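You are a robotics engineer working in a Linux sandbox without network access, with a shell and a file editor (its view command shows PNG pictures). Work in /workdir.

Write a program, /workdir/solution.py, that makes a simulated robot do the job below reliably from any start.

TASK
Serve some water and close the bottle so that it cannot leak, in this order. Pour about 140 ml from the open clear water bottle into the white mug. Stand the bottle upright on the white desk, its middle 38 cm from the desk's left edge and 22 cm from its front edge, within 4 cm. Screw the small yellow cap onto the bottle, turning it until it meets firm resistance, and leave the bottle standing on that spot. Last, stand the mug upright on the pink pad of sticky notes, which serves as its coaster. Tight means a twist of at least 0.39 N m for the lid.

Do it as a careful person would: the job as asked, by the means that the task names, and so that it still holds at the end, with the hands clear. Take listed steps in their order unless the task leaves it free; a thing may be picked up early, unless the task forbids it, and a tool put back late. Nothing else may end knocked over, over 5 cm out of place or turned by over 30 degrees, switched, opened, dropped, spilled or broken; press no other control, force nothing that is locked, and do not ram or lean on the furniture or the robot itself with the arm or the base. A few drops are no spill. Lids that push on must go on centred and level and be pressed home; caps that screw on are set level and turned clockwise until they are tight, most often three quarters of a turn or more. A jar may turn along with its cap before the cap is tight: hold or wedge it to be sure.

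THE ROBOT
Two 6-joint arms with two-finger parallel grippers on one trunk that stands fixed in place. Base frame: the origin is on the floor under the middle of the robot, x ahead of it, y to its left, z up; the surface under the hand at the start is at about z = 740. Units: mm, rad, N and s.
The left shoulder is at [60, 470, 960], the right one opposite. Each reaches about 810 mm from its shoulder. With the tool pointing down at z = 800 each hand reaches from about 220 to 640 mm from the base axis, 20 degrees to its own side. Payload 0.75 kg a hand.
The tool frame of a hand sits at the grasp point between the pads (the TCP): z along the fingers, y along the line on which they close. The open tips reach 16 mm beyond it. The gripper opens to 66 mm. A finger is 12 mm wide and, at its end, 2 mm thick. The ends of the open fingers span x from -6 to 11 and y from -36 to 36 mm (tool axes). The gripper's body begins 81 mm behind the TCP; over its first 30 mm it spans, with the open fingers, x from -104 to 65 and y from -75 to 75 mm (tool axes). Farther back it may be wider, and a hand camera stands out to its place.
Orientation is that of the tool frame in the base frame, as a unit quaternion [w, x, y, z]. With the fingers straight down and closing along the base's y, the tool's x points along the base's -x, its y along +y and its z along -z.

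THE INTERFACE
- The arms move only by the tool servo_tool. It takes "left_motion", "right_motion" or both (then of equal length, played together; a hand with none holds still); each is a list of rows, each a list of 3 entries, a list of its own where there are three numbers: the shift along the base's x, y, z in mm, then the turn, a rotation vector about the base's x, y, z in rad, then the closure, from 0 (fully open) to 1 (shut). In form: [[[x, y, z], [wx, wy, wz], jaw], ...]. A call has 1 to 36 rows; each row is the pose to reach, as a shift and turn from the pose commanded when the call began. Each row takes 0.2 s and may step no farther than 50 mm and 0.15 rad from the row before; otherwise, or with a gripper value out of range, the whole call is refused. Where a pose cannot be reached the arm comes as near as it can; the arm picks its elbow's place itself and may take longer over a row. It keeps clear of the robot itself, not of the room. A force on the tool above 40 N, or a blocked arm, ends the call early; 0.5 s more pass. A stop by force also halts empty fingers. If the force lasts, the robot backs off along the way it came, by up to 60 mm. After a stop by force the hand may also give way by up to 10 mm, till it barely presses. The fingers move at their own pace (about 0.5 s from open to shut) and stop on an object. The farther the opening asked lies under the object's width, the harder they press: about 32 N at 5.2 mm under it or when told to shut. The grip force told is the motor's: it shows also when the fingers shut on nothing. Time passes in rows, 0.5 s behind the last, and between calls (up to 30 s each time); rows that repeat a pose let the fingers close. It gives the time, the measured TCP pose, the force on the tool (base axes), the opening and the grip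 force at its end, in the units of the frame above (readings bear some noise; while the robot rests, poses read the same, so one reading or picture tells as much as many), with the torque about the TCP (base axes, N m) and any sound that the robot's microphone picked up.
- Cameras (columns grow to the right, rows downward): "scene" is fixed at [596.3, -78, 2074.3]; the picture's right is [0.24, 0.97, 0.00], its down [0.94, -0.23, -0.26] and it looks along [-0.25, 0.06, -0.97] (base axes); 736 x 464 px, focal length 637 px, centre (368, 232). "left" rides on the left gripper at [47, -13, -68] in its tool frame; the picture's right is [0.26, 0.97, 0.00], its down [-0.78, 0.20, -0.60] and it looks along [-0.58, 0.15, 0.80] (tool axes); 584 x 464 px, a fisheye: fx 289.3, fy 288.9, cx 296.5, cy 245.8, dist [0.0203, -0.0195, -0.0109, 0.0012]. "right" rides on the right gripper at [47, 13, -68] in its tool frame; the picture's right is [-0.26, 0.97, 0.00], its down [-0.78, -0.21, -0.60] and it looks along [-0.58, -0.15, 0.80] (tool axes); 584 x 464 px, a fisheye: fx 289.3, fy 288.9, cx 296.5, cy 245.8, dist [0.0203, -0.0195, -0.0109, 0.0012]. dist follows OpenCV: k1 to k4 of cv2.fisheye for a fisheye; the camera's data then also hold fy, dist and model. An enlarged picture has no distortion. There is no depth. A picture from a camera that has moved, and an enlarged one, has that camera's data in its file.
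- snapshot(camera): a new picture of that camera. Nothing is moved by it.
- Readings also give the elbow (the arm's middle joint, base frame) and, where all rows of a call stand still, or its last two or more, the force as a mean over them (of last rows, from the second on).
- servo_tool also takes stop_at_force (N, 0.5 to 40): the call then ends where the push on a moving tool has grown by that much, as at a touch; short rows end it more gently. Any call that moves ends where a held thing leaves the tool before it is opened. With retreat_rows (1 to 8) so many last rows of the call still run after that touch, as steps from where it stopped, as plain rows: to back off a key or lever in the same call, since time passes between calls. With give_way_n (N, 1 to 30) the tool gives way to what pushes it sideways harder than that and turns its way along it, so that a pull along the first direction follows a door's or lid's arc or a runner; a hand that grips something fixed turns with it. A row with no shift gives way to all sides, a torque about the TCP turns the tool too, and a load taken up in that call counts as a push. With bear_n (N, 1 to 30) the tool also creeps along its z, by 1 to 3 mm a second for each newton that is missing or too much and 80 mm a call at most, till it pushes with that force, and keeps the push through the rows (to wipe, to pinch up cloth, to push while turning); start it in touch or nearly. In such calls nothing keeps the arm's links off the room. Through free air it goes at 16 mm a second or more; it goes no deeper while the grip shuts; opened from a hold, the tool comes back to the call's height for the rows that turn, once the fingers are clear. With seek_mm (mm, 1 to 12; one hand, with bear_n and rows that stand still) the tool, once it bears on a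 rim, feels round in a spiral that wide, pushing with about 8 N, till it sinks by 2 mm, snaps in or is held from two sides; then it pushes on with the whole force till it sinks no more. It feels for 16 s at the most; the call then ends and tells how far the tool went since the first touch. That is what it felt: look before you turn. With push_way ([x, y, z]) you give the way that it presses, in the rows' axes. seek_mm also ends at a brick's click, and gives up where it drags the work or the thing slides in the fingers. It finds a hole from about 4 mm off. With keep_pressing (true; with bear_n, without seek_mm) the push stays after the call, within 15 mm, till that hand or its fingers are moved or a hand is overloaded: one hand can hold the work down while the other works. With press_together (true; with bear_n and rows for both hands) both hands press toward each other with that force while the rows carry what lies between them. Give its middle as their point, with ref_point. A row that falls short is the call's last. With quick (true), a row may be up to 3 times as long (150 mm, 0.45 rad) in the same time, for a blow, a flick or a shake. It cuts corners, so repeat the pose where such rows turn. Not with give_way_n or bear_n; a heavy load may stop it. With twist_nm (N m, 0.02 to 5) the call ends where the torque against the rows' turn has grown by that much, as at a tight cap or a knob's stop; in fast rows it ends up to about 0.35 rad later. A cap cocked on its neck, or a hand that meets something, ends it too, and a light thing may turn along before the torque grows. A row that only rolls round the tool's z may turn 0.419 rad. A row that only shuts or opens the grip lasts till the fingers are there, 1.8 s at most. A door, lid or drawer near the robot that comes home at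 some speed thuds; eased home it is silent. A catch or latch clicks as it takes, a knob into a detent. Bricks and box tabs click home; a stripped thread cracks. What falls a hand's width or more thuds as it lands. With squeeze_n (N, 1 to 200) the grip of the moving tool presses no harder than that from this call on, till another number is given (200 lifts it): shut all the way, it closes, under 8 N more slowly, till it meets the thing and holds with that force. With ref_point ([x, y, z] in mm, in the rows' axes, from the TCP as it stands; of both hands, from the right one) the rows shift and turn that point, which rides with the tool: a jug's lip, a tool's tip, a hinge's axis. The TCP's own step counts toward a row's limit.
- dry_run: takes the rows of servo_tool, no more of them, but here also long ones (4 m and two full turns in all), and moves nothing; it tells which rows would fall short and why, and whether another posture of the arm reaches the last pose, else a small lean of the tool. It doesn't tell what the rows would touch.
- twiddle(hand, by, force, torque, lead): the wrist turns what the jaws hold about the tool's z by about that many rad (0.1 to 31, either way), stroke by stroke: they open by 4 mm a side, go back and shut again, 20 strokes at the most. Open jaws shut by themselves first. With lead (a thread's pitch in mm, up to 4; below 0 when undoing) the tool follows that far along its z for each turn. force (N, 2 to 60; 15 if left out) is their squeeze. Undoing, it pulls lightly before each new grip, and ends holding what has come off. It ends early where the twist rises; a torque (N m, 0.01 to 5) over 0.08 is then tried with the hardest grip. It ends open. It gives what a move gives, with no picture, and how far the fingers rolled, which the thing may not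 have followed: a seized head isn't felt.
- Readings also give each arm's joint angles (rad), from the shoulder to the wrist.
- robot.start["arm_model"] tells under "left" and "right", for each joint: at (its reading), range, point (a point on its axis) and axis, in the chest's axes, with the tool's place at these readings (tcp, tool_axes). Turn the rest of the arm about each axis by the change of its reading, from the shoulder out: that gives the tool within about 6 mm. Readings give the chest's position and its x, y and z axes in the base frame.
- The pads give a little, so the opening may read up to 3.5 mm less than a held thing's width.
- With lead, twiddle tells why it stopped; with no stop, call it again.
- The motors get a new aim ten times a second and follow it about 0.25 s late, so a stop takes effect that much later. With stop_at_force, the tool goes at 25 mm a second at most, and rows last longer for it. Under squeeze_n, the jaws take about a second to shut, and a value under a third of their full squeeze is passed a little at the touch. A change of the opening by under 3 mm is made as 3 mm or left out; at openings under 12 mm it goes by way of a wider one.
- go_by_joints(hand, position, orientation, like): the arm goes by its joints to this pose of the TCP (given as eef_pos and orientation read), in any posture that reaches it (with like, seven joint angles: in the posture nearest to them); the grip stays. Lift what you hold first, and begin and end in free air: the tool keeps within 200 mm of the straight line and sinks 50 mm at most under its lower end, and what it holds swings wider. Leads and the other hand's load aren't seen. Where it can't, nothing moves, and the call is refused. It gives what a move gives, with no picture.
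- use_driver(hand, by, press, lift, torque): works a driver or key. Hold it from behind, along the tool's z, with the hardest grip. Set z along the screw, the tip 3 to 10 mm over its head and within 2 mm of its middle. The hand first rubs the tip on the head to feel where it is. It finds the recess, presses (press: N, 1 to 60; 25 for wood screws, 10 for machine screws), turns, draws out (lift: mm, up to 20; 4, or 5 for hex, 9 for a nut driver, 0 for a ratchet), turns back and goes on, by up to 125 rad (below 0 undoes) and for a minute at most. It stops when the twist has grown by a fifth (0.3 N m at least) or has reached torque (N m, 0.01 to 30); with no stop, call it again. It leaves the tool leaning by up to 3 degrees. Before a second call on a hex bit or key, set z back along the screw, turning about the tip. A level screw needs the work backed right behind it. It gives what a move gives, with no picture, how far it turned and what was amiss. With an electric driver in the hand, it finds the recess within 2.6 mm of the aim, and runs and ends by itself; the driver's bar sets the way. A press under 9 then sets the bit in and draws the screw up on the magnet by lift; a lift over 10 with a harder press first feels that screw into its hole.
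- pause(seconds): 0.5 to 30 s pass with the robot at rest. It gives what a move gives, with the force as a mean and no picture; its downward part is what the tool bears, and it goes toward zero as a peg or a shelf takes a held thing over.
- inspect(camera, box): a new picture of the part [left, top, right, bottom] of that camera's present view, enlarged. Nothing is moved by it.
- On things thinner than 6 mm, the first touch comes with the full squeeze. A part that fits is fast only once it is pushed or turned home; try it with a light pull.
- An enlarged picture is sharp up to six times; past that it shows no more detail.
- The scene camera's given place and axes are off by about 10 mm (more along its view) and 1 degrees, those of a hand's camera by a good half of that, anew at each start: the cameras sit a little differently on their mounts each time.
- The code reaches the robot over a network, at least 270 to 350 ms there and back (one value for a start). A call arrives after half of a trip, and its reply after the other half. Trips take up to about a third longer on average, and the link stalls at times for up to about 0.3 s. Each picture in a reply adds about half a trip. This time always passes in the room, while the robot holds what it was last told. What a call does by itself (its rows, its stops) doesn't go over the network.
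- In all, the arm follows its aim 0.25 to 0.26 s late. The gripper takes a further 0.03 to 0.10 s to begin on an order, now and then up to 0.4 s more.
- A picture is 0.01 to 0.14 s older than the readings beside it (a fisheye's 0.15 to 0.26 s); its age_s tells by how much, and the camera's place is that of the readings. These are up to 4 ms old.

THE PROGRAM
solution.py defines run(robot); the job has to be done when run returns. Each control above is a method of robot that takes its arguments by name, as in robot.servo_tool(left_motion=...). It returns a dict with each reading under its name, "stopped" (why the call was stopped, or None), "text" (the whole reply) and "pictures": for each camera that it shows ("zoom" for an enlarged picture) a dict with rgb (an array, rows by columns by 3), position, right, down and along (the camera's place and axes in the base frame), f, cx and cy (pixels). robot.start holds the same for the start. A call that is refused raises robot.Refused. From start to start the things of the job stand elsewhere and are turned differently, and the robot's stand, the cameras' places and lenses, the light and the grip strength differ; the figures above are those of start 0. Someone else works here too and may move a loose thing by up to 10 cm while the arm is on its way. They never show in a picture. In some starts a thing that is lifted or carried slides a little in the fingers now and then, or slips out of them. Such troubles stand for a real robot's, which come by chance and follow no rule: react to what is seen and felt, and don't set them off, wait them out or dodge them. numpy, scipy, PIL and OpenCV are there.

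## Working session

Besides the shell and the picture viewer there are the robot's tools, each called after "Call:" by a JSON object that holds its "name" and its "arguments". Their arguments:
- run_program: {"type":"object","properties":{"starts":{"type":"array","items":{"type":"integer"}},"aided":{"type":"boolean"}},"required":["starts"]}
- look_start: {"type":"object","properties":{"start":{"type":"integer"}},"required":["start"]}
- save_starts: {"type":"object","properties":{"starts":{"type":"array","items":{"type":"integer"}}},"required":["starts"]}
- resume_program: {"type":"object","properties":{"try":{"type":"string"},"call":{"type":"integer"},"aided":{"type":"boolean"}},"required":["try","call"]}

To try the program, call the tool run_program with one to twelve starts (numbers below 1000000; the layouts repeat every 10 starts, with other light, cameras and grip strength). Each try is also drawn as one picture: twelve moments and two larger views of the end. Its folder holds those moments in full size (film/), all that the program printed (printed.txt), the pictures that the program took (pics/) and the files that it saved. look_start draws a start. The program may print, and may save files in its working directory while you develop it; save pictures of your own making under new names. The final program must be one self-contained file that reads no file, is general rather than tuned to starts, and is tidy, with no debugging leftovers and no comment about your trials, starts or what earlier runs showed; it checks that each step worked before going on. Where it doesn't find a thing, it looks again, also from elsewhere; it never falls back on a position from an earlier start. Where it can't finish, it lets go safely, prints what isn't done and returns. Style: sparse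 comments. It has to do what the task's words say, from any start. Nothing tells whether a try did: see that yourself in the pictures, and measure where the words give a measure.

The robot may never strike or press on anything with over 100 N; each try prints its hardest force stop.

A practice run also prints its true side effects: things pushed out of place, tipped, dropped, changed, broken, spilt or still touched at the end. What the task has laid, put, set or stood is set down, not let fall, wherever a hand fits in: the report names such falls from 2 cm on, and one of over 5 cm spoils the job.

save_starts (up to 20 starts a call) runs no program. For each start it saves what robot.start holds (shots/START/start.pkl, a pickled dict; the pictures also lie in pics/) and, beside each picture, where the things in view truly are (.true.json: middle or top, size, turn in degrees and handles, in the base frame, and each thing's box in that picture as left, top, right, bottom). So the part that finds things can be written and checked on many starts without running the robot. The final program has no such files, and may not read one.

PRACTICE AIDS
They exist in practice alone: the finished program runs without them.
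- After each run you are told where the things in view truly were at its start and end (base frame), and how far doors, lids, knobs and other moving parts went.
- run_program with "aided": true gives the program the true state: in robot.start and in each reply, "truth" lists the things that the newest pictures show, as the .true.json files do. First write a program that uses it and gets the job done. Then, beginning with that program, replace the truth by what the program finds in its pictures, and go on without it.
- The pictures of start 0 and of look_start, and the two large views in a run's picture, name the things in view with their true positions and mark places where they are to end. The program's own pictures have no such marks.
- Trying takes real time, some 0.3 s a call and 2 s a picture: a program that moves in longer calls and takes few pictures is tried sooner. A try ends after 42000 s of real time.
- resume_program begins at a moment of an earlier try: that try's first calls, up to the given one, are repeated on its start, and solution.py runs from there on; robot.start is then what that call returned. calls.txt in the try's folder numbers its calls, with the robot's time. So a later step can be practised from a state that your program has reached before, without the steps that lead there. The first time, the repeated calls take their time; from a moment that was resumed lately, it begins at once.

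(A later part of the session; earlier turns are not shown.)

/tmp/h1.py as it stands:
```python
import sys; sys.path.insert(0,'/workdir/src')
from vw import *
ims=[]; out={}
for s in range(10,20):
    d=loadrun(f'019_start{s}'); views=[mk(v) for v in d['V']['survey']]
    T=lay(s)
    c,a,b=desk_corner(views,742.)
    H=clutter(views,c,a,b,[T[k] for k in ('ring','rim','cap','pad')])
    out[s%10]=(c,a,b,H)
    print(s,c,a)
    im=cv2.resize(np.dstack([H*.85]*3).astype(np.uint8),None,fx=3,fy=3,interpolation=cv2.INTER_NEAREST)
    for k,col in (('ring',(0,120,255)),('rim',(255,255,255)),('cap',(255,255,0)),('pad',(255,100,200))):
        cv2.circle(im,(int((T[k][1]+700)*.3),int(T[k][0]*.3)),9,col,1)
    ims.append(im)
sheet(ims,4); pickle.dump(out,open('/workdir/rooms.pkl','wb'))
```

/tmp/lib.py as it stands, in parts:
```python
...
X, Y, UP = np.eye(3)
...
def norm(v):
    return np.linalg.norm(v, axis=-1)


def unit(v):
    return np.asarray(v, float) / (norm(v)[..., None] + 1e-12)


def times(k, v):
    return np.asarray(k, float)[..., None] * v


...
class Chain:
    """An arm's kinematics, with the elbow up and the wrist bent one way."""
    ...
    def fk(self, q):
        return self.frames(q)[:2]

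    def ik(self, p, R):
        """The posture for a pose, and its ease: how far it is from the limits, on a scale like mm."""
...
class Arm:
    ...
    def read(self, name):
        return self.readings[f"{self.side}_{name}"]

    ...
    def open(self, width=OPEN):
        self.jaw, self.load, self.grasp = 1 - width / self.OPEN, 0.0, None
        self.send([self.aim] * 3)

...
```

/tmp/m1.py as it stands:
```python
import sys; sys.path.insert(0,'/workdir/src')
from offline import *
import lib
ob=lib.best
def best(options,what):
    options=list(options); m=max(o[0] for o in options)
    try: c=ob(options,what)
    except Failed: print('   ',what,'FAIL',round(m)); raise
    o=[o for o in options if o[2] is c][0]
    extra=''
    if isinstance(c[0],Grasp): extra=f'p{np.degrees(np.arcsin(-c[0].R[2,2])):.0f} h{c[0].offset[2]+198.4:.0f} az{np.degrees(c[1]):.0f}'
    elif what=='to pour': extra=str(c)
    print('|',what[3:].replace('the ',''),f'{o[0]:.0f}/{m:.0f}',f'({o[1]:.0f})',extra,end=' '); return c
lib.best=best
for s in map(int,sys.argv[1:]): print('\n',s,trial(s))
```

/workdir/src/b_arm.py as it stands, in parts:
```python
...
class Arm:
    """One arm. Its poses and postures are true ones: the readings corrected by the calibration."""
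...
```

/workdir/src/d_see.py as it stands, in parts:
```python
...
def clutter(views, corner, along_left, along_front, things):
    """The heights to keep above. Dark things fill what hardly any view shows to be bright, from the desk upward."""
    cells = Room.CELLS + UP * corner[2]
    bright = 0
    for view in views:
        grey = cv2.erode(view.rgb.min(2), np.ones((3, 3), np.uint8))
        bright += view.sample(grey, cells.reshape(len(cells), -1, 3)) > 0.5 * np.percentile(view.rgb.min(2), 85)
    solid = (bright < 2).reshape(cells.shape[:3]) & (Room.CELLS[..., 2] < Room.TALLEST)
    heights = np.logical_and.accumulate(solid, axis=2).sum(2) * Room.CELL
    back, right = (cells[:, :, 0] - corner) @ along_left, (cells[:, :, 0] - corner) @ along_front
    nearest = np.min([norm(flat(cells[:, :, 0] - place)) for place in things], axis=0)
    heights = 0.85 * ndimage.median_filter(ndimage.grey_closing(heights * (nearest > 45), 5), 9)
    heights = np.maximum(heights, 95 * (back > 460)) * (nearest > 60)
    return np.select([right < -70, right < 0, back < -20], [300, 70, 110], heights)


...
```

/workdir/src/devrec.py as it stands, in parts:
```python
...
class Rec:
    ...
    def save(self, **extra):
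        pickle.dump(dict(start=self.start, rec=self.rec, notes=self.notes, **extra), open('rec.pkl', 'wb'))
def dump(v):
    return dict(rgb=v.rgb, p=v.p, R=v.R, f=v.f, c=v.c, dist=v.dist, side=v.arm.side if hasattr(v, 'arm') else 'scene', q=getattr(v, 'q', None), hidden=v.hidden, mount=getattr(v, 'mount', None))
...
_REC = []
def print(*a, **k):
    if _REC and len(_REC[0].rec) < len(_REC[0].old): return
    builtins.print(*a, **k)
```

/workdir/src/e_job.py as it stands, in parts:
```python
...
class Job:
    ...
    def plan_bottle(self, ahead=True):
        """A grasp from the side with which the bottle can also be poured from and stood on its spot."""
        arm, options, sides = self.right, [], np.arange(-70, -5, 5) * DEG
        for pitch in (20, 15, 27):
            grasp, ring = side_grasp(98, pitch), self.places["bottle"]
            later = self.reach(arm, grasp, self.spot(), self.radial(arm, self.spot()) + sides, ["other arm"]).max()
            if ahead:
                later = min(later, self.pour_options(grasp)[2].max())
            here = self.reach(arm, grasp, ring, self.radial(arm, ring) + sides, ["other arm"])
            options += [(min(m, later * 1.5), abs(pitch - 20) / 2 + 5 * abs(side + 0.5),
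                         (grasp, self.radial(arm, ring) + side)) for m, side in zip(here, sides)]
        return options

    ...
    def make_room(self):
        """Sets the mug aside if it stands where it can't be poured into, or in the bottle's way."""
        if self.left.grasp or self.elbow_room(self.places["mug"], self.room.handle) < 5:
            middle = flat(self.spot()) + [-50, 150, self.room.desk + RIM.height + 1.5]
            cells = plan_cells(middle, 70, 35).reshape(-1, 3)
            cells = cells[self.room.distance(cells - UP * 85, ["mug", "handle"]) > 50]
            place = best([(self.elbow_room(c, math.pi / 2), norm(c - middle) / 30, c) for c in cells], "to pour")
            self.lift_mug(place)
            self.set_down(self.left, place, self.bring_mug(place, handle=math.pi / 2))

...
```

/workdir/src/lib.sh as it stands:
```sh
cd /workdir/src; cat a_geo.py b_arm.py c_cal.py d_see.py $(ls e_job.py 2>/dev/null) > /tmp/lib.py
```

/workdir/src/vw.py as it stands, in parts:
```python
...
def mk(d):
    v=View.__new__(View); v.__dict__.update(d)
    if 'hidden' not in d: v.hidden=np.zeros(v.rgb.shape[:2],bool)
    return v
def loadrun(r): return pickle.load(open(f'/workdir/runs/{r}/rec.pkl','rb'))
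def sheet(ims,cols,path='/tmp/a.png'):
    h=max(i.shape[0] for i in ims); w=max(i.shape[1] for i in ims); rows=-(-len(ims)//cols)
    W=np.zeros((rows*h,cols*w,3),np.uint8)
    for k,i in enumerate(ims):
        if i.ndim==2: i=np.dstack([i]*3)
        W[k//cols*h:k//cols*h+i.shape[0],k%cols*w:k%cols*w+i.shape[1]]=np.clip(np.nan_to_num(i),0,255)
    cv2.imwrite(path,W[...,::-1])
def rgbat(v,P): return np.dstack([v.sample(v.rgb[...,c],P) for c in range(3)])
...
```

```bash
cd /workdir/src; python3 - <<'EOF'
s=open('d_see.py').read()
s=s.replace("return np.select([right < -70, right < 0, back < -20], [300, 70, 110], heights)","return np.select([right < -70, cells[:, :, 0, 0] < 185, right < 0, back < 30], [300, 110, 70, 0], heights)")
open('d_see.py','w').write(s)
s=open('e_job.py').read()
s=s.replace("min(m, later * 1.5)","min(m, later)").replace("self.room.handle) < 5:","self.room.handle) < 5.5:")
open('e_job.py','w').write(s)
EOF
sh lib.sh; python3 /tmp/h1.py >/dev/null; python3 /tmp/m1.py 0 1 2 3 4 5 6 7 8 9
```

```text
| look into mug 35/35 (15)  | take bottle 17/17 (4) p27 h98 az19 | carry bottle 23/23 (19)  | look into mug 35/35 (19)  | carry bottle 35/35 (3)  | take cap 18/18 (0) p90 h211 az74 | take bottle 13/20 (0) p15 h105 az-12 | take mug 27/33 (4) p75 h180 az-50 | carry mug 22/22 (4)  
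 0 ok robot 233s calls 97 cpu 1.7
| look into mug 35/35 (15)  | take bottle 26/26 (3) p20 h98 az-21 | carry bottle 12/26 (5)  | look into mug 35/35 (17)  | carry bottle 15/15 (3)  | take cap 14/14 (0) p90 h211 az74 | take bottle 13/18 (0) p15 h105 az-12 | take mug 31/35 (0) p90 h180 az-40 | carry mug 35/35 (3)  
 1 ok robot 227s calls 97 cpu 1.6
| look into mug 35/35 (15)  | take bottle 14/16 (0) p20 h98 az2 | carry bottle 21/28 (4)  | look into mug 35/35 (17)  | carry bottle 14/14 (3)  | take cap 16/16 (0) p90 h211 az69 | take bottle 6/6 (8) p15 h122 az-19 | take mug 27/27 (8) p60 h180 az-80 | carry mug 26/29 (4)  
 2 ok robot 236s calls 97 cpu 1.6
| look into mug 35/35 (15)  | take bottle 14/14 (3) p15 h98 az2 | carry bottle 14/14 (20)  | look into mug 35/35 (17)  | carry bottle 22/22 (3)  | take cap 14/14 (0) p90 h211 az69 | take bottle 13/19 (0) p15 h105 az-79 | take mug 34/35 (0) p90 h180 az-50 | carry mug 35/35 (3)  
 3 ok robot 235s calls 97 cpu 1.7
| look into mug 35/35 (15)  | take bottle 14/14 (0) p20 h98 az14 | carry bottle 9/14 (12)  | look into mug 35/35 (17)  | carry bottle 9/9 (3)  | take cap 15/15 (0) p90 h211 az68 | take bottle 13/16 (0) p15 h105 az-11 | take mug 34/35 (0) p90 h180 az-50 | carry mug 25/25 (3)  
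 4 ok robot 224s calls 97 cpu 1.7
| look into mug 35/35 (15)  | take bottle 21/22 (0) p20 h98 az7 | carry bottle 29/29 (4)  | look into mug 35/35 (17)  | carry bottle 21/21 (3)  | take cap 14/14 (0) p90 h211 az74 | take bottle 9/9 (8) p15 h122 az-7 | take mug 34/35 (1) p90 h180 az-100 | carry mug 34/35 (3)  
 5 ok robot 230s calls 97 cpu 1.6
| pour 22/22 (1) [370.   55.  833.5] | take mug 31/35 (4) p75 h180 az-80 | carry mug 35/35 (15)  | look into mug 35/35 (15)  | take bottle 27/33 (0) p20 h98 az5 | carry bottle 26/27 (4)  | look into mug 35/35 (17)  | carry bottle 26/26 (3)  | take cap 11/11 (0) p90 h211 az69 | take bottle 19/22 (2) p8 h105 az-44 | take mug 28/32 (0) p90 h180 az-70 | carry mug 35/35 (4)  
 6 ok robot 249s calls 107 cpu 2.9
| look into mug 35/35 (15)  | take bottle 14/14 (3) p15 h98 az12 | carry bottle 9/14 (12)  | look into mug 34/35 (17)  | carry bottle 27/27 (4)  | take cap 19/19 (0) p90 h211 az74 | take bottle 26/26 (2) p8 h105 az-32 | take mug 34/35 (0) p90 h180 az-40 | carry mug 35/35 (3)  
 7 ok robot 233s calls 97 cpu 1.7
| look into mug 35/35 (15)  | take bottle 19/19 (1) p20 h98 az19 | carry bottle 19/22 (4)  | look into mug 35/35 (17)  | carry bottle 19/19 (3)  | take cap 21/21 (2) p80 h211 az-37 | take bottle 28/28 (2) p8 h105 az-28 | take mug 34/35 (0) p90 h180 az-60 | carry mug 35/35 (3)  
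 8 ok robot 246s calls 106 cpu 1.8
| pour 24/24 (2) [474.06  54.84 833.5 ] | take mug 35/35 (4) p75 h180 az-30 | carry mug 32/35 (24)  | look into mug 35/35 (15)  | take bottle 27/27 (1) p20 h98 az15 | carry bottle 27/32 (4)  | look into mug 35/35 (17)  | carry bottle 32/32 (3)  | take cap 14/15 (0) p90 h211 az69 | take bottle 17/24 (2) p8 h105 az-30 | take mug 34/35 (4) p75 h180 az-80 | carry mug 35/35 (3)  
 9 ok robot 251s calls 107 cpu 2.9
```

```bash
cd /workdir/src; df -h /workdir | tail -1; du -sh ../runs; cat > t_dev.py <<'EOF'

_run, _look, _views = run, Arm.look, []
def _looking(self, box=None):
    v = _look(self, box); _views.append((len(_REC[0].rec), v)); return v
Arm.look = _looking
def run(robot):
    robot = Rec(robot)
    try:
        _run(robot)
    finally:
        robot.save(views=[(n, dump(v)) for n, v in _views], err={v.arm.side: v.arm.error for _, v in _views})
EOF
cat > dev.sh <<'EOF'
/workdir/src/mk.sh "a_geo.py b_arm.py c_cal.py d_see.py e_job.py devrec.py t_dev.py" $1 $2; sh /workdir/src/lib.sh
EOF
sh dev.sh; wc -l ../solution.py
```

```text
/dev/vda        252G  3.0G   79G   4% /
1.4G	../runs
1308 ../solution.py
```

Call:
{"name": "run_program", "arguments": {"starts": [20], "aided": true}}

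```text
start 20: the program ran to its end; ended at 427 s after 208 calls; force stops 0; side effects: water bottle/cap is still touched; picture: runs/020_start20/film.png
truly, at the start (base frame, mm): water bottle middle [574.0, -49.0, 846.0], turned 119.0 degrees; mug middle [430.0, 32.0, 787.0], turned -179.0 degrees; sticky notes middle [283.0, 219.0, 745.0], turned 142.0 degrees; wax heater lid middle [346.0, -294.0, 847.0], turned -90.0 degrees; wax heater middle [346.0, -294.0, 783.0], turned -90.0 degrees; heater dial middle [312.0, -382.0, 786.0], turned to 0.0 degrees (shut 0.0, open 240.0); lid middle [300.0, -140.0, 746.0], turned -90.0 degrees; wax heater cord middle [431.0, -308.0, 747.0]; wax heater plug middle [506.0, -297.0, 760.0], turned -72.0 degrees; round mouse mat middle [575.0, -273.0, 741.0], turned -90.0 degrees; mouse middle [608.0, -226.0, 761.0], turned -82.0 degrees; silver striped mouse middle [615.0, -303.0, 761.0], turned -76.0 degrees; mouse cord middle [630.0, -186.0, 752.0]; screw middle [528.0, 55.0, 742.0], turned -83.0 degrees
truly, at the end (base frame, mm): water bottle middle [420.0, -84.0, 846.0], turned 112.0 degrees; mug middle [430.0, 32.0, 787.0], turned -179.0 degrees; white desk top top [580.0, -550.0, 740.0], turned -90.0 degrees; sticky notes middle [283.0, 219.0, 745.0], turned 142.0 degrees; lid middle [336.0, -430.0, 1115.0], turned -151.0 degrees; wax heater lid middle [346.0, -294.0, 847.0], turned -90.0 degrees; heater dial middle [312.0, -382.0, 786.0], turned to 0.0 degrees (shut 0.0, open 240.0); wax heater middle [346.0, -294.0, 783.0], turned -90.0 degrees; wax heater cord middle [431.0, -308.0, 747.0]; bag of terminals middle [397.0, -636.0, 787.0], turned -90.0 degrees; wax heater plug middle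 [506.0, -297.0, 760.0], turned -72.0 degrees
truly, parts that move: heater dial turns from 0 (shut) to 240 (open) degrees: 0 at the start, 0 to 0 on the way, 0 at the end; carton flap turns from 0 (shut) to 170 (open) degrees: 26.9 at the start, 26.9 to 26.9 on the way, 26.9 at the end; inner carton flap turns from 90 (shut) to -30 (open) degrees: 86 at the start, 86 to 86 on the way, 86 at the end
83.9 0.0 [-0.36 -0.12  1.29]
gauge [443.52  30.95 837.86] 0.79 42.5 0.002 216.8
tilt 84.9 0.0 [-0.26  0.38  1.26]
gauge [443.6   30.87 837.78] 0.8 15.5 0.002 218.5
tilt 85.9 0.0 [0.03 0.68 1.71]
gauge [443.68  30.79 837.62] 0.78 16.0 0.002 220.2
tilt 86.9 0.0 [-0.12  0.03  0.53]
gauge [444.24  29.03 835.78] 0.78 30.5 0.002 221.8
tilt 87.9 0.0 [0.07 0.82 0.74]
gauge [443.84  29.67 836.58] 0.78 83.5 0.024 223.6
tilt 88.9 17.55 [0.57 1.38 1.33]
gauge [443.52  30.39 837.3 ] 0.78 81.5 0.037 225.3
tilt 89.9 25.349999999999998 [0.12 0.32 1.85]
gauge [443.52  31.07 837.82] 0.78 75.5 0.073 226.9
tilt 90.9 48.75 [0.38 1.13 1.73]
gauge [443.68  31.03 837.86] 0.77 70.0 0.07 228.6
tilt 91.9 70.2 [-0.05  0.1   1.23]
gauge [443.6   31.03 837.94] 0.77 63.0 0.078 230.3
tilt 92.9 97.5 [0.13 1.31 2.97]
gauge [444.32  29.19 835.7 ] 0.78 59.0 0.069 232.0
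tilt 93.5 113.1 [-0.07  1.23  3.65]
gauge [444.24  29.19 835.78] 0.78 55.0 0.056 233.8
tilt 93.9 128.7 [0.07 1.51 4.42]
gauge [444.24  29.03 835.38] 0.77 54.0 0.073 235.6
tilt 94.1 132.6 [-0.03  1.06  4.41]
gauge [443.6   30.51 837.42] 0.78 51.0 0.079 237.3
tilt 94.2 144.29999999999998 [-0.17  1.1   5.26]
gauge [444.32  28.71 835.06] 0.73 50.0 0.102 241.7
poured about 148 ml
== standing the bottle 246.9
lowered 7 [10.23  3.17 21.73] [ 1.39 -3.61  0.06] [-2.4, -15.4, 22.3]
look right bottle [413.85 -84.59 942.54] [-4.4  -2.4   2.08] 0.55
== closing the bottle 265.0
look right cap [ 294.11 -139.67  747.28] [0.   1.76 0.  ] 0.87
look right cap [ 295.11 -140.51  747.28] [ 1.   -0.84  0.  ] 0.89
look right cap [ 293.71 -141.15  747.28] [-1.4  -0.64  0.  ] 0.86
took cap 31.0 [1.14 0.54 0.08] 74.52969002791222
look left bottle [420.69 -83.75 942.54] [6.84 0.84 0.  ] 0.06
find bottle [411.85 -83.29 943.32] 0.6196458041667938
look left bottle [423.89 -82.93 943.32] [12.04  0.36  0.  ] 0.03
find bottle [412.59 -84.49 942.32] 0.6074565649032593
look left bottle [427.03 -85.49 942.32] [14.44 -1.    0.  ] 0.04
find bottle [412.09 -83.73 943.12] 0.620994508266449
look left bottle [426.17 -85.57 943.12] [14.08 -1.84  0.  ] 0.04
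find bottle [411.33 -82.83 943.92] 0.6157034039497375
look left bottle [425.49 -85.83 943.92] [14.16 -3.    0.  ] 0.05
find bottle [412.59 -83.79 942.6 ] 0.6005214522866642
look left bottle [427.63 -85.99 942.6 ] [15.04 -2.2   0.  ] 0.06
find bottle [412.07 -83.41 943.08] 0.6203513443470001
closing the bottle: the bottle couldn't be gripped
Not done: closing the bottle, standing the mug on the pad, clearing the hands
```

```bash
cd /workdir; cut -c1-250 runs/020_start20/printed.txt | head -30; cat >> src/vw.py <<'EOF'
def truth(d,n,names=('water bottle','mug','lid','sticky notes')):
    for k in range(n,-1,-1):
        t=d['rec'][k][2].get('truth')
        if t: return {x['name']:(x['centre'],x.get('yaw'),x.get('tilt')) for x in t if x['name'] in names}
def views(d): return [(n,mk(v)) for n,v in d['views']]
def label(im,t,size=300):
    im=cv2.resize(np.ascontiguousarray(im),(size*im.shape[1]//im.shape[0],size),interpolation=cv2.INTER_AREA); cv2.putText(im,str(t),(4,16),0,.55,(255,0,0),2); return im
EOF
cat > /tmp/v1.py <<'EOF'
import sys; sys.path.insert(0,'/workdir/src')
from vw import *
d=loadrun(sys.argv[1]); V=views(d); a,b=int(sys.argv[2]),int(sys.argv[3]); st=int(sys.argv[4]) if len(sys.argv)>4 else 1
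S=[(n,v) for n,v in V if a<=n<=b][::st][:18]
sheet([label(v.rgb,f'{n} {v.side}',280) for n,v in S],6 if len(S)>8 else 4)
EOF
grep -n inspect runs/020_start20/calls.txt | awk '{printf $1" "$2"; "}'; python3 /tmp/v1.py 020_start20 118 150
```

```text
== looking round 0.0
calibration (np.float64(0.7417589932977705), 7311)
{'bottle': (array([568.23, -51.95, 940.87]), np.float64(0.5195999714636034)), 'mug': (array([442.88,  29.99, 836.42]), np.float64(0.6962368555668209)), 'cap': (array([ 294.11, -141.43,  747.28]), np.float64(0.8423868659656032))}
handle 0.73496735 180
{'bottle': array([568.23, -51.95, 940.87]), 'mug': array([442.88,  29.99, 836.42]), 'cap': array([ 294.11, -141.43,  747.28]), 'pad': array([280.  , 216.  , 750.56])} [414.   -82.07 740.56] 740.5580793756761
== pouring 92.4
look left mug [444.04  30.67 836.42] [1.16 0.68 0.  ] 0.93
look right bottle [567.83 -50.35 940.87] [-0.4  1.6  0. ] 0.32
look right bottle [581.11 -47.83 937.11] [13.28  2.52 -3.76] 0.51
find bottle [567.43 -52.09 941.12] 0.6061999201774597
look right bottle [569.07 -51.49 941.12] [1.64 0.6  0.  ] 0.39
look right bottle [573.55 -49.49 938.96] [ 4.48  2.   -2.16] 0.5
took bottle 54.2 [0.57 0.48 1.57] 19.474524207377744
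look left mug [443.6   30.07 836.42] [-0.44 -0.6   0.  ] 0.98
gauge [443.6   30.63 837.14] 0.98 17.5 0.002 184.7
gauge [443.96  29.91 836.82] 0.71 88.5 0.005 191.4
tilt 49.4 0.0 [-1.01 -0.51 -0.13]
gauge [443.76  30.71 837.7 ] 0.73 28.5 0.002 193.0
tilt 53.8 0.0 [-0.35 -0.76  0.5 ]
gauge [443.84  31.39 838.38] 0.74 13.5 0.003 194.8
tilt 57.9 0.0 [-0.55 -0.89 -0.05]
gauge [443.76  31.47 838.38] 0.75 87.5 0.003 196.5
tilt 61.7 0.0 [-0.73 -1.01  0.19]
gauge [443.76  31.27 838.02] 0.75 17.5 0.002 198.2
tilt 65.3 0.0 [-0.57  0.22  1.54]
gauge [443.92  30.39 837.38] 0.75 21.0 0.002 199.9
tilt 68.6 0.0 [-0.31  0.04  2.85]
gauge [443.68  31.15 838.14] 0.75 23.5 0.002 201.6
tilt 71.8 0.0 [-0.8  -0.47  0.97]
gauge [443.68  30.75 837.74] 0.75 28.0 0.002 203.3
44:44 117.8; 47:47 127.2; 49:49 129.6; 58:58 157.3; 60:60 159.5; 73:73 185.0; 74:74 185.7; 78:78 191.7; 80:80 193.4; 82:82 195.2; 84:84 196.9; 86:86 198.6; 88:88 200.3; 90:90 201.9; 92:92 203.6; 94:94 205.3; 96:96 207.0; 98:98 208.7; 100:100 210.4; 102:102 212.1; 104:104 213.8; 106:106 215.4; 108:108 217.2; 110:110 218.8; 112:112 220.5; 114:114 222.2; 116:116 223.9; 118:118 225.7; 120:120 227.3; 122:122 229.0; 124:124 230.7; 126:126 232.4; 128:128 234.2; 130:130 235.9; 132:132 237.7; 135:135 242.1; 144:144 265.4; 146:146 272.3; 149:149 279.3; 151:151 285.7; 162:162 311.7; 170:170 331.5; 178:178 351.3; 186:186 371.1; 194:194 390.9; 202:202 411.2; 
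```

View /tmp/a.png

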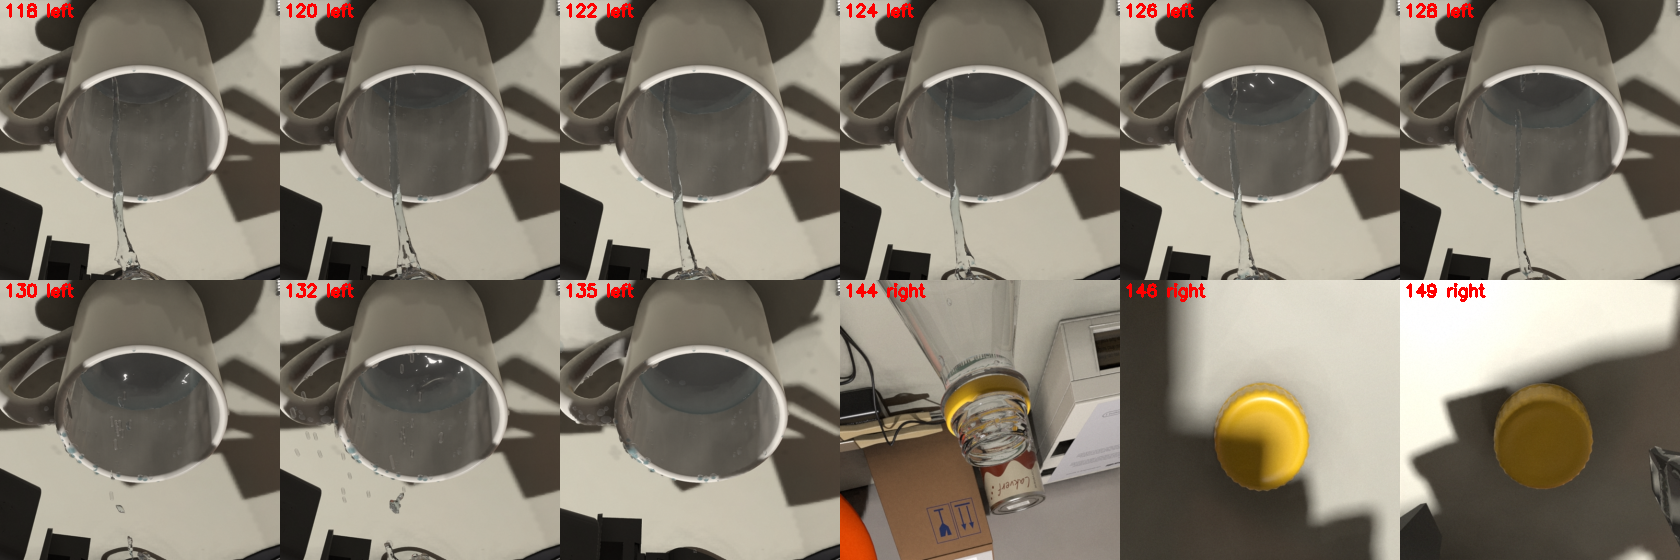

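View /workdir/runs/020_start20/film.png

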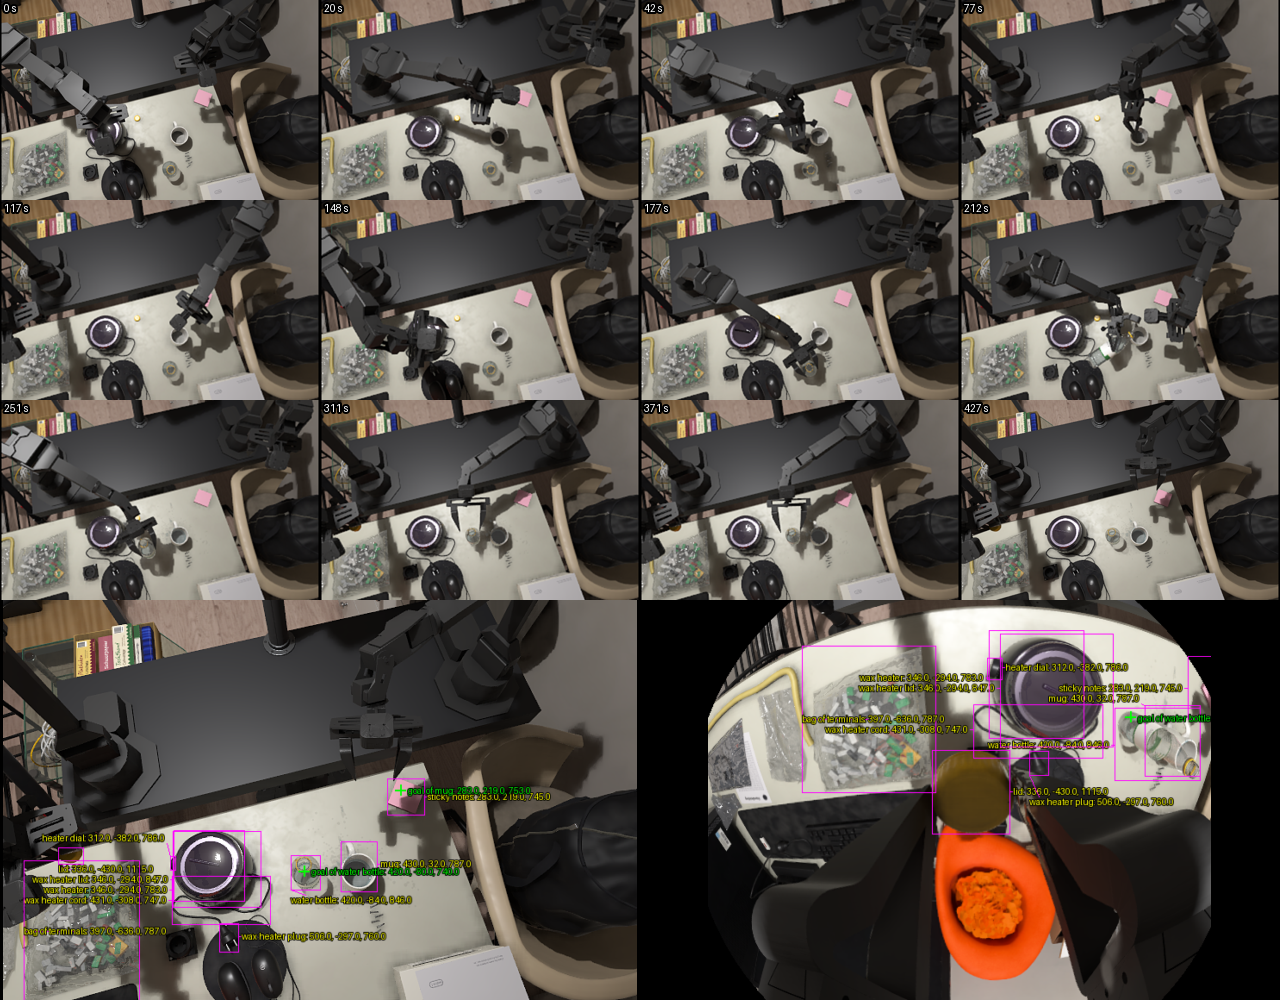

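```bash
cd /workdir; cat > /tmp/tr.py <<'EOF'
import sys; sys.path.insert(0,'/workdir/src')
from vw import *
d=loadrun(sys.argv[1]); name=sys.argv[2]; side=sys.argv[3]; a,b=int(sys.argv[4]),int(sys.argv[5])
ch=Chain(d['start'],side); err=d['err'][side]; last=None
for n,(c,kw,r) in enumerate(d['rec']):
    if side+'_eef_pos' in r: last=r
    if not a<=n+1<=b: continue
    w,x,y,z=last[side+'_orientation']; p,R=ch.fk(ch.ik(np.array(last[side+'_eef_pos']),Rotation.from_quat([x,y,z,w]).as_matrix())[0]+err[:6])
    t=[x for x in r.get('truth',[]) if x['name']==name]
    extra=[l for l in r.get('text','').split('\n') if not l.startswith(('left','right','chest','time')) and c=='servo_tool']
    print(n+1,c,len(kw.get(side+'_motion',[])),last['time'],p.round(),last[side+'_grip_width'],(t[0]['centre'],t[0]['yaw'],t[0]['tilt'],R.T@(t[0]['centre']-p)) if t and c in('inspect','snapshot') else '',extra or '')
EOF
python3 /tmp/tr.py 020_start20 'water bottle' right 58 145 | awk 'NR<25 || NR%6==0 || NR>72' | cut -c1-200
```

```text
58 inspect 0 156.8 [ 567.  -54. 1031.] 66.0 ([574.0, -49.0, 846.0], 119.0, 0, array([161.26,   2.6 ,  91.96])) 
59 servo_tool 4 159.1 [568. -53. 978.] 66.0  
60 inspect 0 159.1 [568. -53. 978.] 66.0 ([574.0, -49.0, 846.0], 119.0, 0, array([114.68,   1.11,  66.25])) 
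61 servo_tool 6 161.9 [574. -50. 908.] 66.0  
62 servo_tool 2 163.2 [573. -49. 904.] 66.0  
63 servo_tool 2 164.5 [574. -51. 905.] 66.0  
64 servo_tool 2 165.8 [574. -49. 906.] 66.0  
65 servo_tool 2 167.1 [575. -48. 907.] 66.0  
66 servo_tool 7 169.3 [574. -49. 841.] 66.0  
67 servo_tool 2 170.6 [572. -49. 836.] 66.0  
68 servo_tool 2 171.9 [574. -49. 839.] 66.0  
69 servo_tool 6 174.2 [574. -49. 840.] 54.2  
70 servo_tool 4 176.6 [573. -50. 861.] 53.5  
71 servo_tool 14 180.4 [ 478. -115.  982.] 53.2  
72 servo_tool 0 184.7 [ 478. -115.  982.] 53.2  
73 inspect 0 184.7 [ 478. -115.  982.] 53.2 ([476.0, -115.0, 969.0], 111.0, 4, array([11.96,  0.61,  4.51])) 
74 inspect 0 184.7 [ 478. -115.  982.] 53.2 ([476.0, -115.0, 969.0], 111.0, 4, array([11.96,  0.61,  4.51])) 
75 servo_tool 11 189.0 [469. -79. 907.] 53.3  
76 servo_tool 2 190.3 [469. -79. 904.] 53.3  
77 servo_tool 1 191.4 [469. -78. 902.] 53.3  
78 inspect 0 191.4 [469. -78. 902.] 53.3 ([469.0, -86.0, 893.0], 114.0, 49, array([10.69,  1.45,  3.98])) 
79 servo_tool 1 193.0 [469. -78. 899.] 53.3  
80 inspect 0 193.0 [469. -78. 899.] 53.3 ([470.0, -87.0, 891.0], 115.0, 53, array([11.14,  0.97,  4.39])) 
81 servo_tool 1 194.8 [469. -79. 896.] 53.3  
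87 servo_tool 1 199.9 [471. -84. 894.] 53.4  
93 servo_tool 1 204.9 [471. -88. 892.] 53.4  
99 servo_tool 1 210.0 [472. -88. 892.] 53.4  
105 servo_tool 1 215.1 [472. -89. 893.] 53.4  
111 servo_tool 1 220.2 [472. -88. 894.] 53.4  
117 servo_tool 1 225.3 [472. -88. 897.] 53.3  
123 servo_tool 1 230.3 [472. -86. 904.] 53.2  
129 servo_tool 1 235.6 [472. -86. 908.] 53.2  
130 inspect 0 235.6 [472. -86. 908.] 53.2 ([473.0, -97.0, 907.0], -137.0, 93, array([10.42,  1.62,  3.82])) 
131 servo_tool 1 237.3 [472. -86. 909.] 53.1  
132 inspect 0 237.3 [472. -86. 909.] 53.1 ([473.0, -96.0, 909.0], -134.0, 94, array([9.53, 0.77, 3.83])) 
133 servo_tool 3 239.4 [473. -90. 892.] 53.1  
134 pause 0 241.7 [473. -90. 891.] 53.1  
135 inspect 0 241.7 [473. -90. 891.] 53.1 ([474.0, -101.0, 888.0], 141.0, 80, array([10.52,  1.48,  4.16])) 
136 servo_tool 16 246.9 [ 478. -116.  981.] 52.0  
137 servo_tool 0 251.2 [ 478. -116.  981.] 51.9  
138 servo_tool 14 254.9 [414. -86. 872.] 51.9  
139 servo_tool 3 256.4 [418. -82. 866.] 52.0  
140 servo_tool 5 258.4 [424. -79. 863.] 51.8  
141 servo_tool 2 259.7 [425. -79. 864.] 51.6  
142 servo_tool 3 261.4 [425. -80. 863.] 65.6  
143 servo_tool 14 265.0 [ 384.  -90. 1018.] 65.6  
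144 inspect 0 265.0 [ 384.  -90. 1018.] 65.6 ([420.0, -84.0, 846.0], 112.0, 0, array([143.35,  -4.07, 101.05])) 
145 servo_tool 27 272.0 [ 297. -141.  911.] 51.3  
```

```bash
cd /workdir; sed -i "s/ if t and c in('inspect','snapshot') else ''/ if t else ''/" /tmp/tr.py; python3 /tmp/tr.py 020_start20 'water bottle' right 65 77 | cut -c1-200;  python3 /tmp/tr.py 020_start20 'water bottle' right 135 144 | cut -c1-200; python3 - <<'EOF'
import sys; sys.path.insert(0,'/workdir/src')
from vw import *
d=loadrun('020_start20')
print(d['rec'][70][2]['text'])
for n in range(67,76): print(n+1,d['rec'][n][2].get('right_grip_force'),d['rec'][n][2].get('right_contact_force'))
EOF
```

```text
65 servo_tool 2 167.1 [575. -48. 907.] 66.0 ([574.0, -49.0, 846.0], 119.0, 0, array([55.56, -1.1 , 26.32])) 
66 servo_tool 7 169.3 [574. -49. 841.] 66.0 ([574.0, -49.0, 846.0], 119.0, 0, array([-4.32, -0.3 , -2.7 ])) 
67 servo_tool 2 170.6 [572. -49. 836.] 66.0 ([574.0, -49.0, 846.0], 119.0, 0, array([-9.67, -0.92, -2.98])) 
68 servo_tool 2 171.9 [574. -49. 839.] 66.0 ([574.0, -49.0, 846.0], 119.0, 0, array([-6.26,  0.08, -2.99])) 
69 servo_tool 6 174.2 [574. -49. 840.] 54.2 ([574.0, -49.0, 847.0], 119.0, 0, array([-6.1 ,  0.04, -3.17])) 
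70 servo_tool 4 176.6 [573. -50. 861.] 53.5 ([571.0, -50.0, 848.0], 116.0, 4, array([12.18,  0.7 ,  4.24])) 
71 servo_tool 14 180.4 [ 478. -115.  982.] 53.2 ([476.0, -115.0, 969.0], 111.0, 4, array([12.01,  0.63,  4.42])) 
72 servo_tool 0 184.7 [ 478. -115.  982.] 53.2 ([476.0, -115.0, 969.0], 111.0, 4, array([11.96,  0.61,  4.51])) 
73 inspect 0 184.7 [ 478. -115.  982.] 53.2 ([476.0, -115.0, 969.0], 111.0, 4, array([11.96,  0.61,  4.51])) 
74 inspect 0 184.7 [ 478. -115.  982.] 53.2 ([476.0, -115.0, 969.0], 111.0, 4, array([11.96,  0.61,  4.51])) 
75 servo_tool 11 189.0 [469. -79. 907.] 53.3 ([470.0, -87.0, 898.0], 114.0, 44, array([11.43,  0.7 ,  4.34])) 
76 servo_tool 2 190.3 [469. -79. 904.] 53.3 ([470.0, -87.0, 895.0], 114.0, 45, array([11.42,  0.9 ,  4.6 ])) 
77 servo_tool 1 191.4 [469. -78. 902.] 53.3 ([469.0, -86.0, 893.0], 114.0, 49, array([10.69,  1.45,  3.98])) 
135 inspect 0 241.7 [473. -90. 891.] 53.1 ([474.0, -101.0, 888.0], 141.0, 80, array([10.52,  1.48,  4.16])) 
136 servo_tool 16 246.9 [ 478. -116.  981.] 52.0 ([473.0, -117.0, 962.0], 110.0, 5, array([19.33,  0.45,  4.  ])) 
137 servo_tool 0 251.2 [ 478. -116.  981.] 51.9 ([473.0, -117.0, 962.0], 110.0, 5, array([19.33,  0.45,  4.  ])) 
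138 servo_tool 14 254.9 [414. -86. 872.] 51.9 ([409.0, -87.0, 853.0], 109.0, 5, array([18.8 , -0.07,  4.09])) 
139 servo_tool 3 256.4 [418. -82. 866.] 52.0 ([413.0, -84.0, 848.0], 110.0, 4, array([18.73, -0.88,  3.27])) 
140 servo_tool 5 258.4 [424. -79. 863.] 51.8 ([418.0, -81.0, 847.0], 112.0, 2, array([17.6 , -0.84,  0.43])) 
141 servo_tool 2 259.7 [425. -79. 864.] 51.6 ([419.0, -81.0, 847.0], 112.0, 2, array([17.62, -0.57,  1.17])) 
142 servo_tool 3 261.4 [425. -80. 863.] 65.6 ([420.0, -84.0, 846.0], 112.0, 0, array([18.04, -3.42,  1.66])) 
143 servo_tool 14 265.0 [ 384.  -90. 1018.] 65.6 ([420.0, -84.0, 846.0], 112.0, 0, array([143.35,  -4.07, 101.05])) 
144 inspect 0 265.0 [ 384.  -90. 1018.] 65.6 ([420.0, -84.0, 846.0], 112.0, 0, array([143.35,  -4.07, 101.05])) 
time: 180.4
left_eef_pos: [290.1, 335.4, 1127.3]
left_orientation: [-0.006, 0.234, 0.972, -0.027]
left_contact_force: [9.0, -7.0, 5.3]
left_torque: [-0.3, -0.33, -0.01]
left_grip_width: 66.0
left_grip_force: 0.0
left_joint angles: [0.487, -0.286, 0.0, 1.649, 0.058, 1.777, 0.026]
left_elbow: [35.9, 483.0, 1265.2]
right_eef_pos: [470.0, -102.7, 979.5]
right_orientation: [0.511, -0.131, 0.847, 0.072]
right_contact_force: [13.0, 13.8, -8.3]
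right_torque: [0.08, 0.04, 0.33]
right_grip_width: 53.2
right_grip_force: 17.5
right_joint angles: [0.922, 0.29, 0.0, 1.834, -1.527, 0.548, 1.834]
right_elbow: [146.0, -355.9, 1230.9]
right joints allow a turn about the tool's z of: [1.222, -4.887]
chest position: [0.2, 0.1, 960.0]
chest axes: [[1.0, 0.0, 0.0], [0.0, 1.0, 0.0], [0.0, 0.0, 1.0]]
68 0.0 [-9.3, -10.9, 7.3]
69 17.6 [-7.9, -8.3, 6.5]
70 17.8 [13.8, 13.8, -11.7]
71 17.5 [13.0, 13.8, -8.3]
72 17.5 [12.7, 14.0, -8.3]
73 None None
74 None None
75 18.4 [-7.3, -15.8, 2.1]
76 18.0 [-0.4, 2.0, 2.3]
```

```bash
cd /workdir; cat > /tmp/b1.py <<'EOF'
import sys; sys.path.insert(0,'/workdir/src')
from vw import *
d=loadrun('020_start20'); V=views(d)
ims=[]
for n,v in V:
    if v.dist is None: continue
    ring=np.array([568,-52,941.]) if n<100 else np.array([412,-83.5,943.])
    s=ring-UP*100-v.p; el=np.degrees(np.arcsin(-unit(s)[2]))
    if el>47: continue
    side=unit(np.cross(s,UP))
    P=ring+times(np.arange(25,-215,-.4)[:,None],UP)+times(np.arange(-50,50,.4)[None],side)
    im=np.nan_to_num(rgbat(v,P)).astype(np.uint8).copy()
    for h in range(0,220,20):
        y=int((25+198.4-h)/.4); cv2.line(im,(0,y),(12,y),(255,0,0),1); cv2.putText(im,str(h),(14,y+4),0,.4,(255,0,0),1)
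    for r in (-32,32): cv2.line(im,(int((50+r)/.4),0),(int((50+r)/.4),599),(0,255,0),1)
    cv2.putText(im,f'{n} {el:.0f} {norm(s):.0f}',(90,16),0,.5,(255,0,0),2); ims.append(im)
sheet(ims[:7],7)
EOF
python3 /tmp/b1.py
```

```text
(no output)
```

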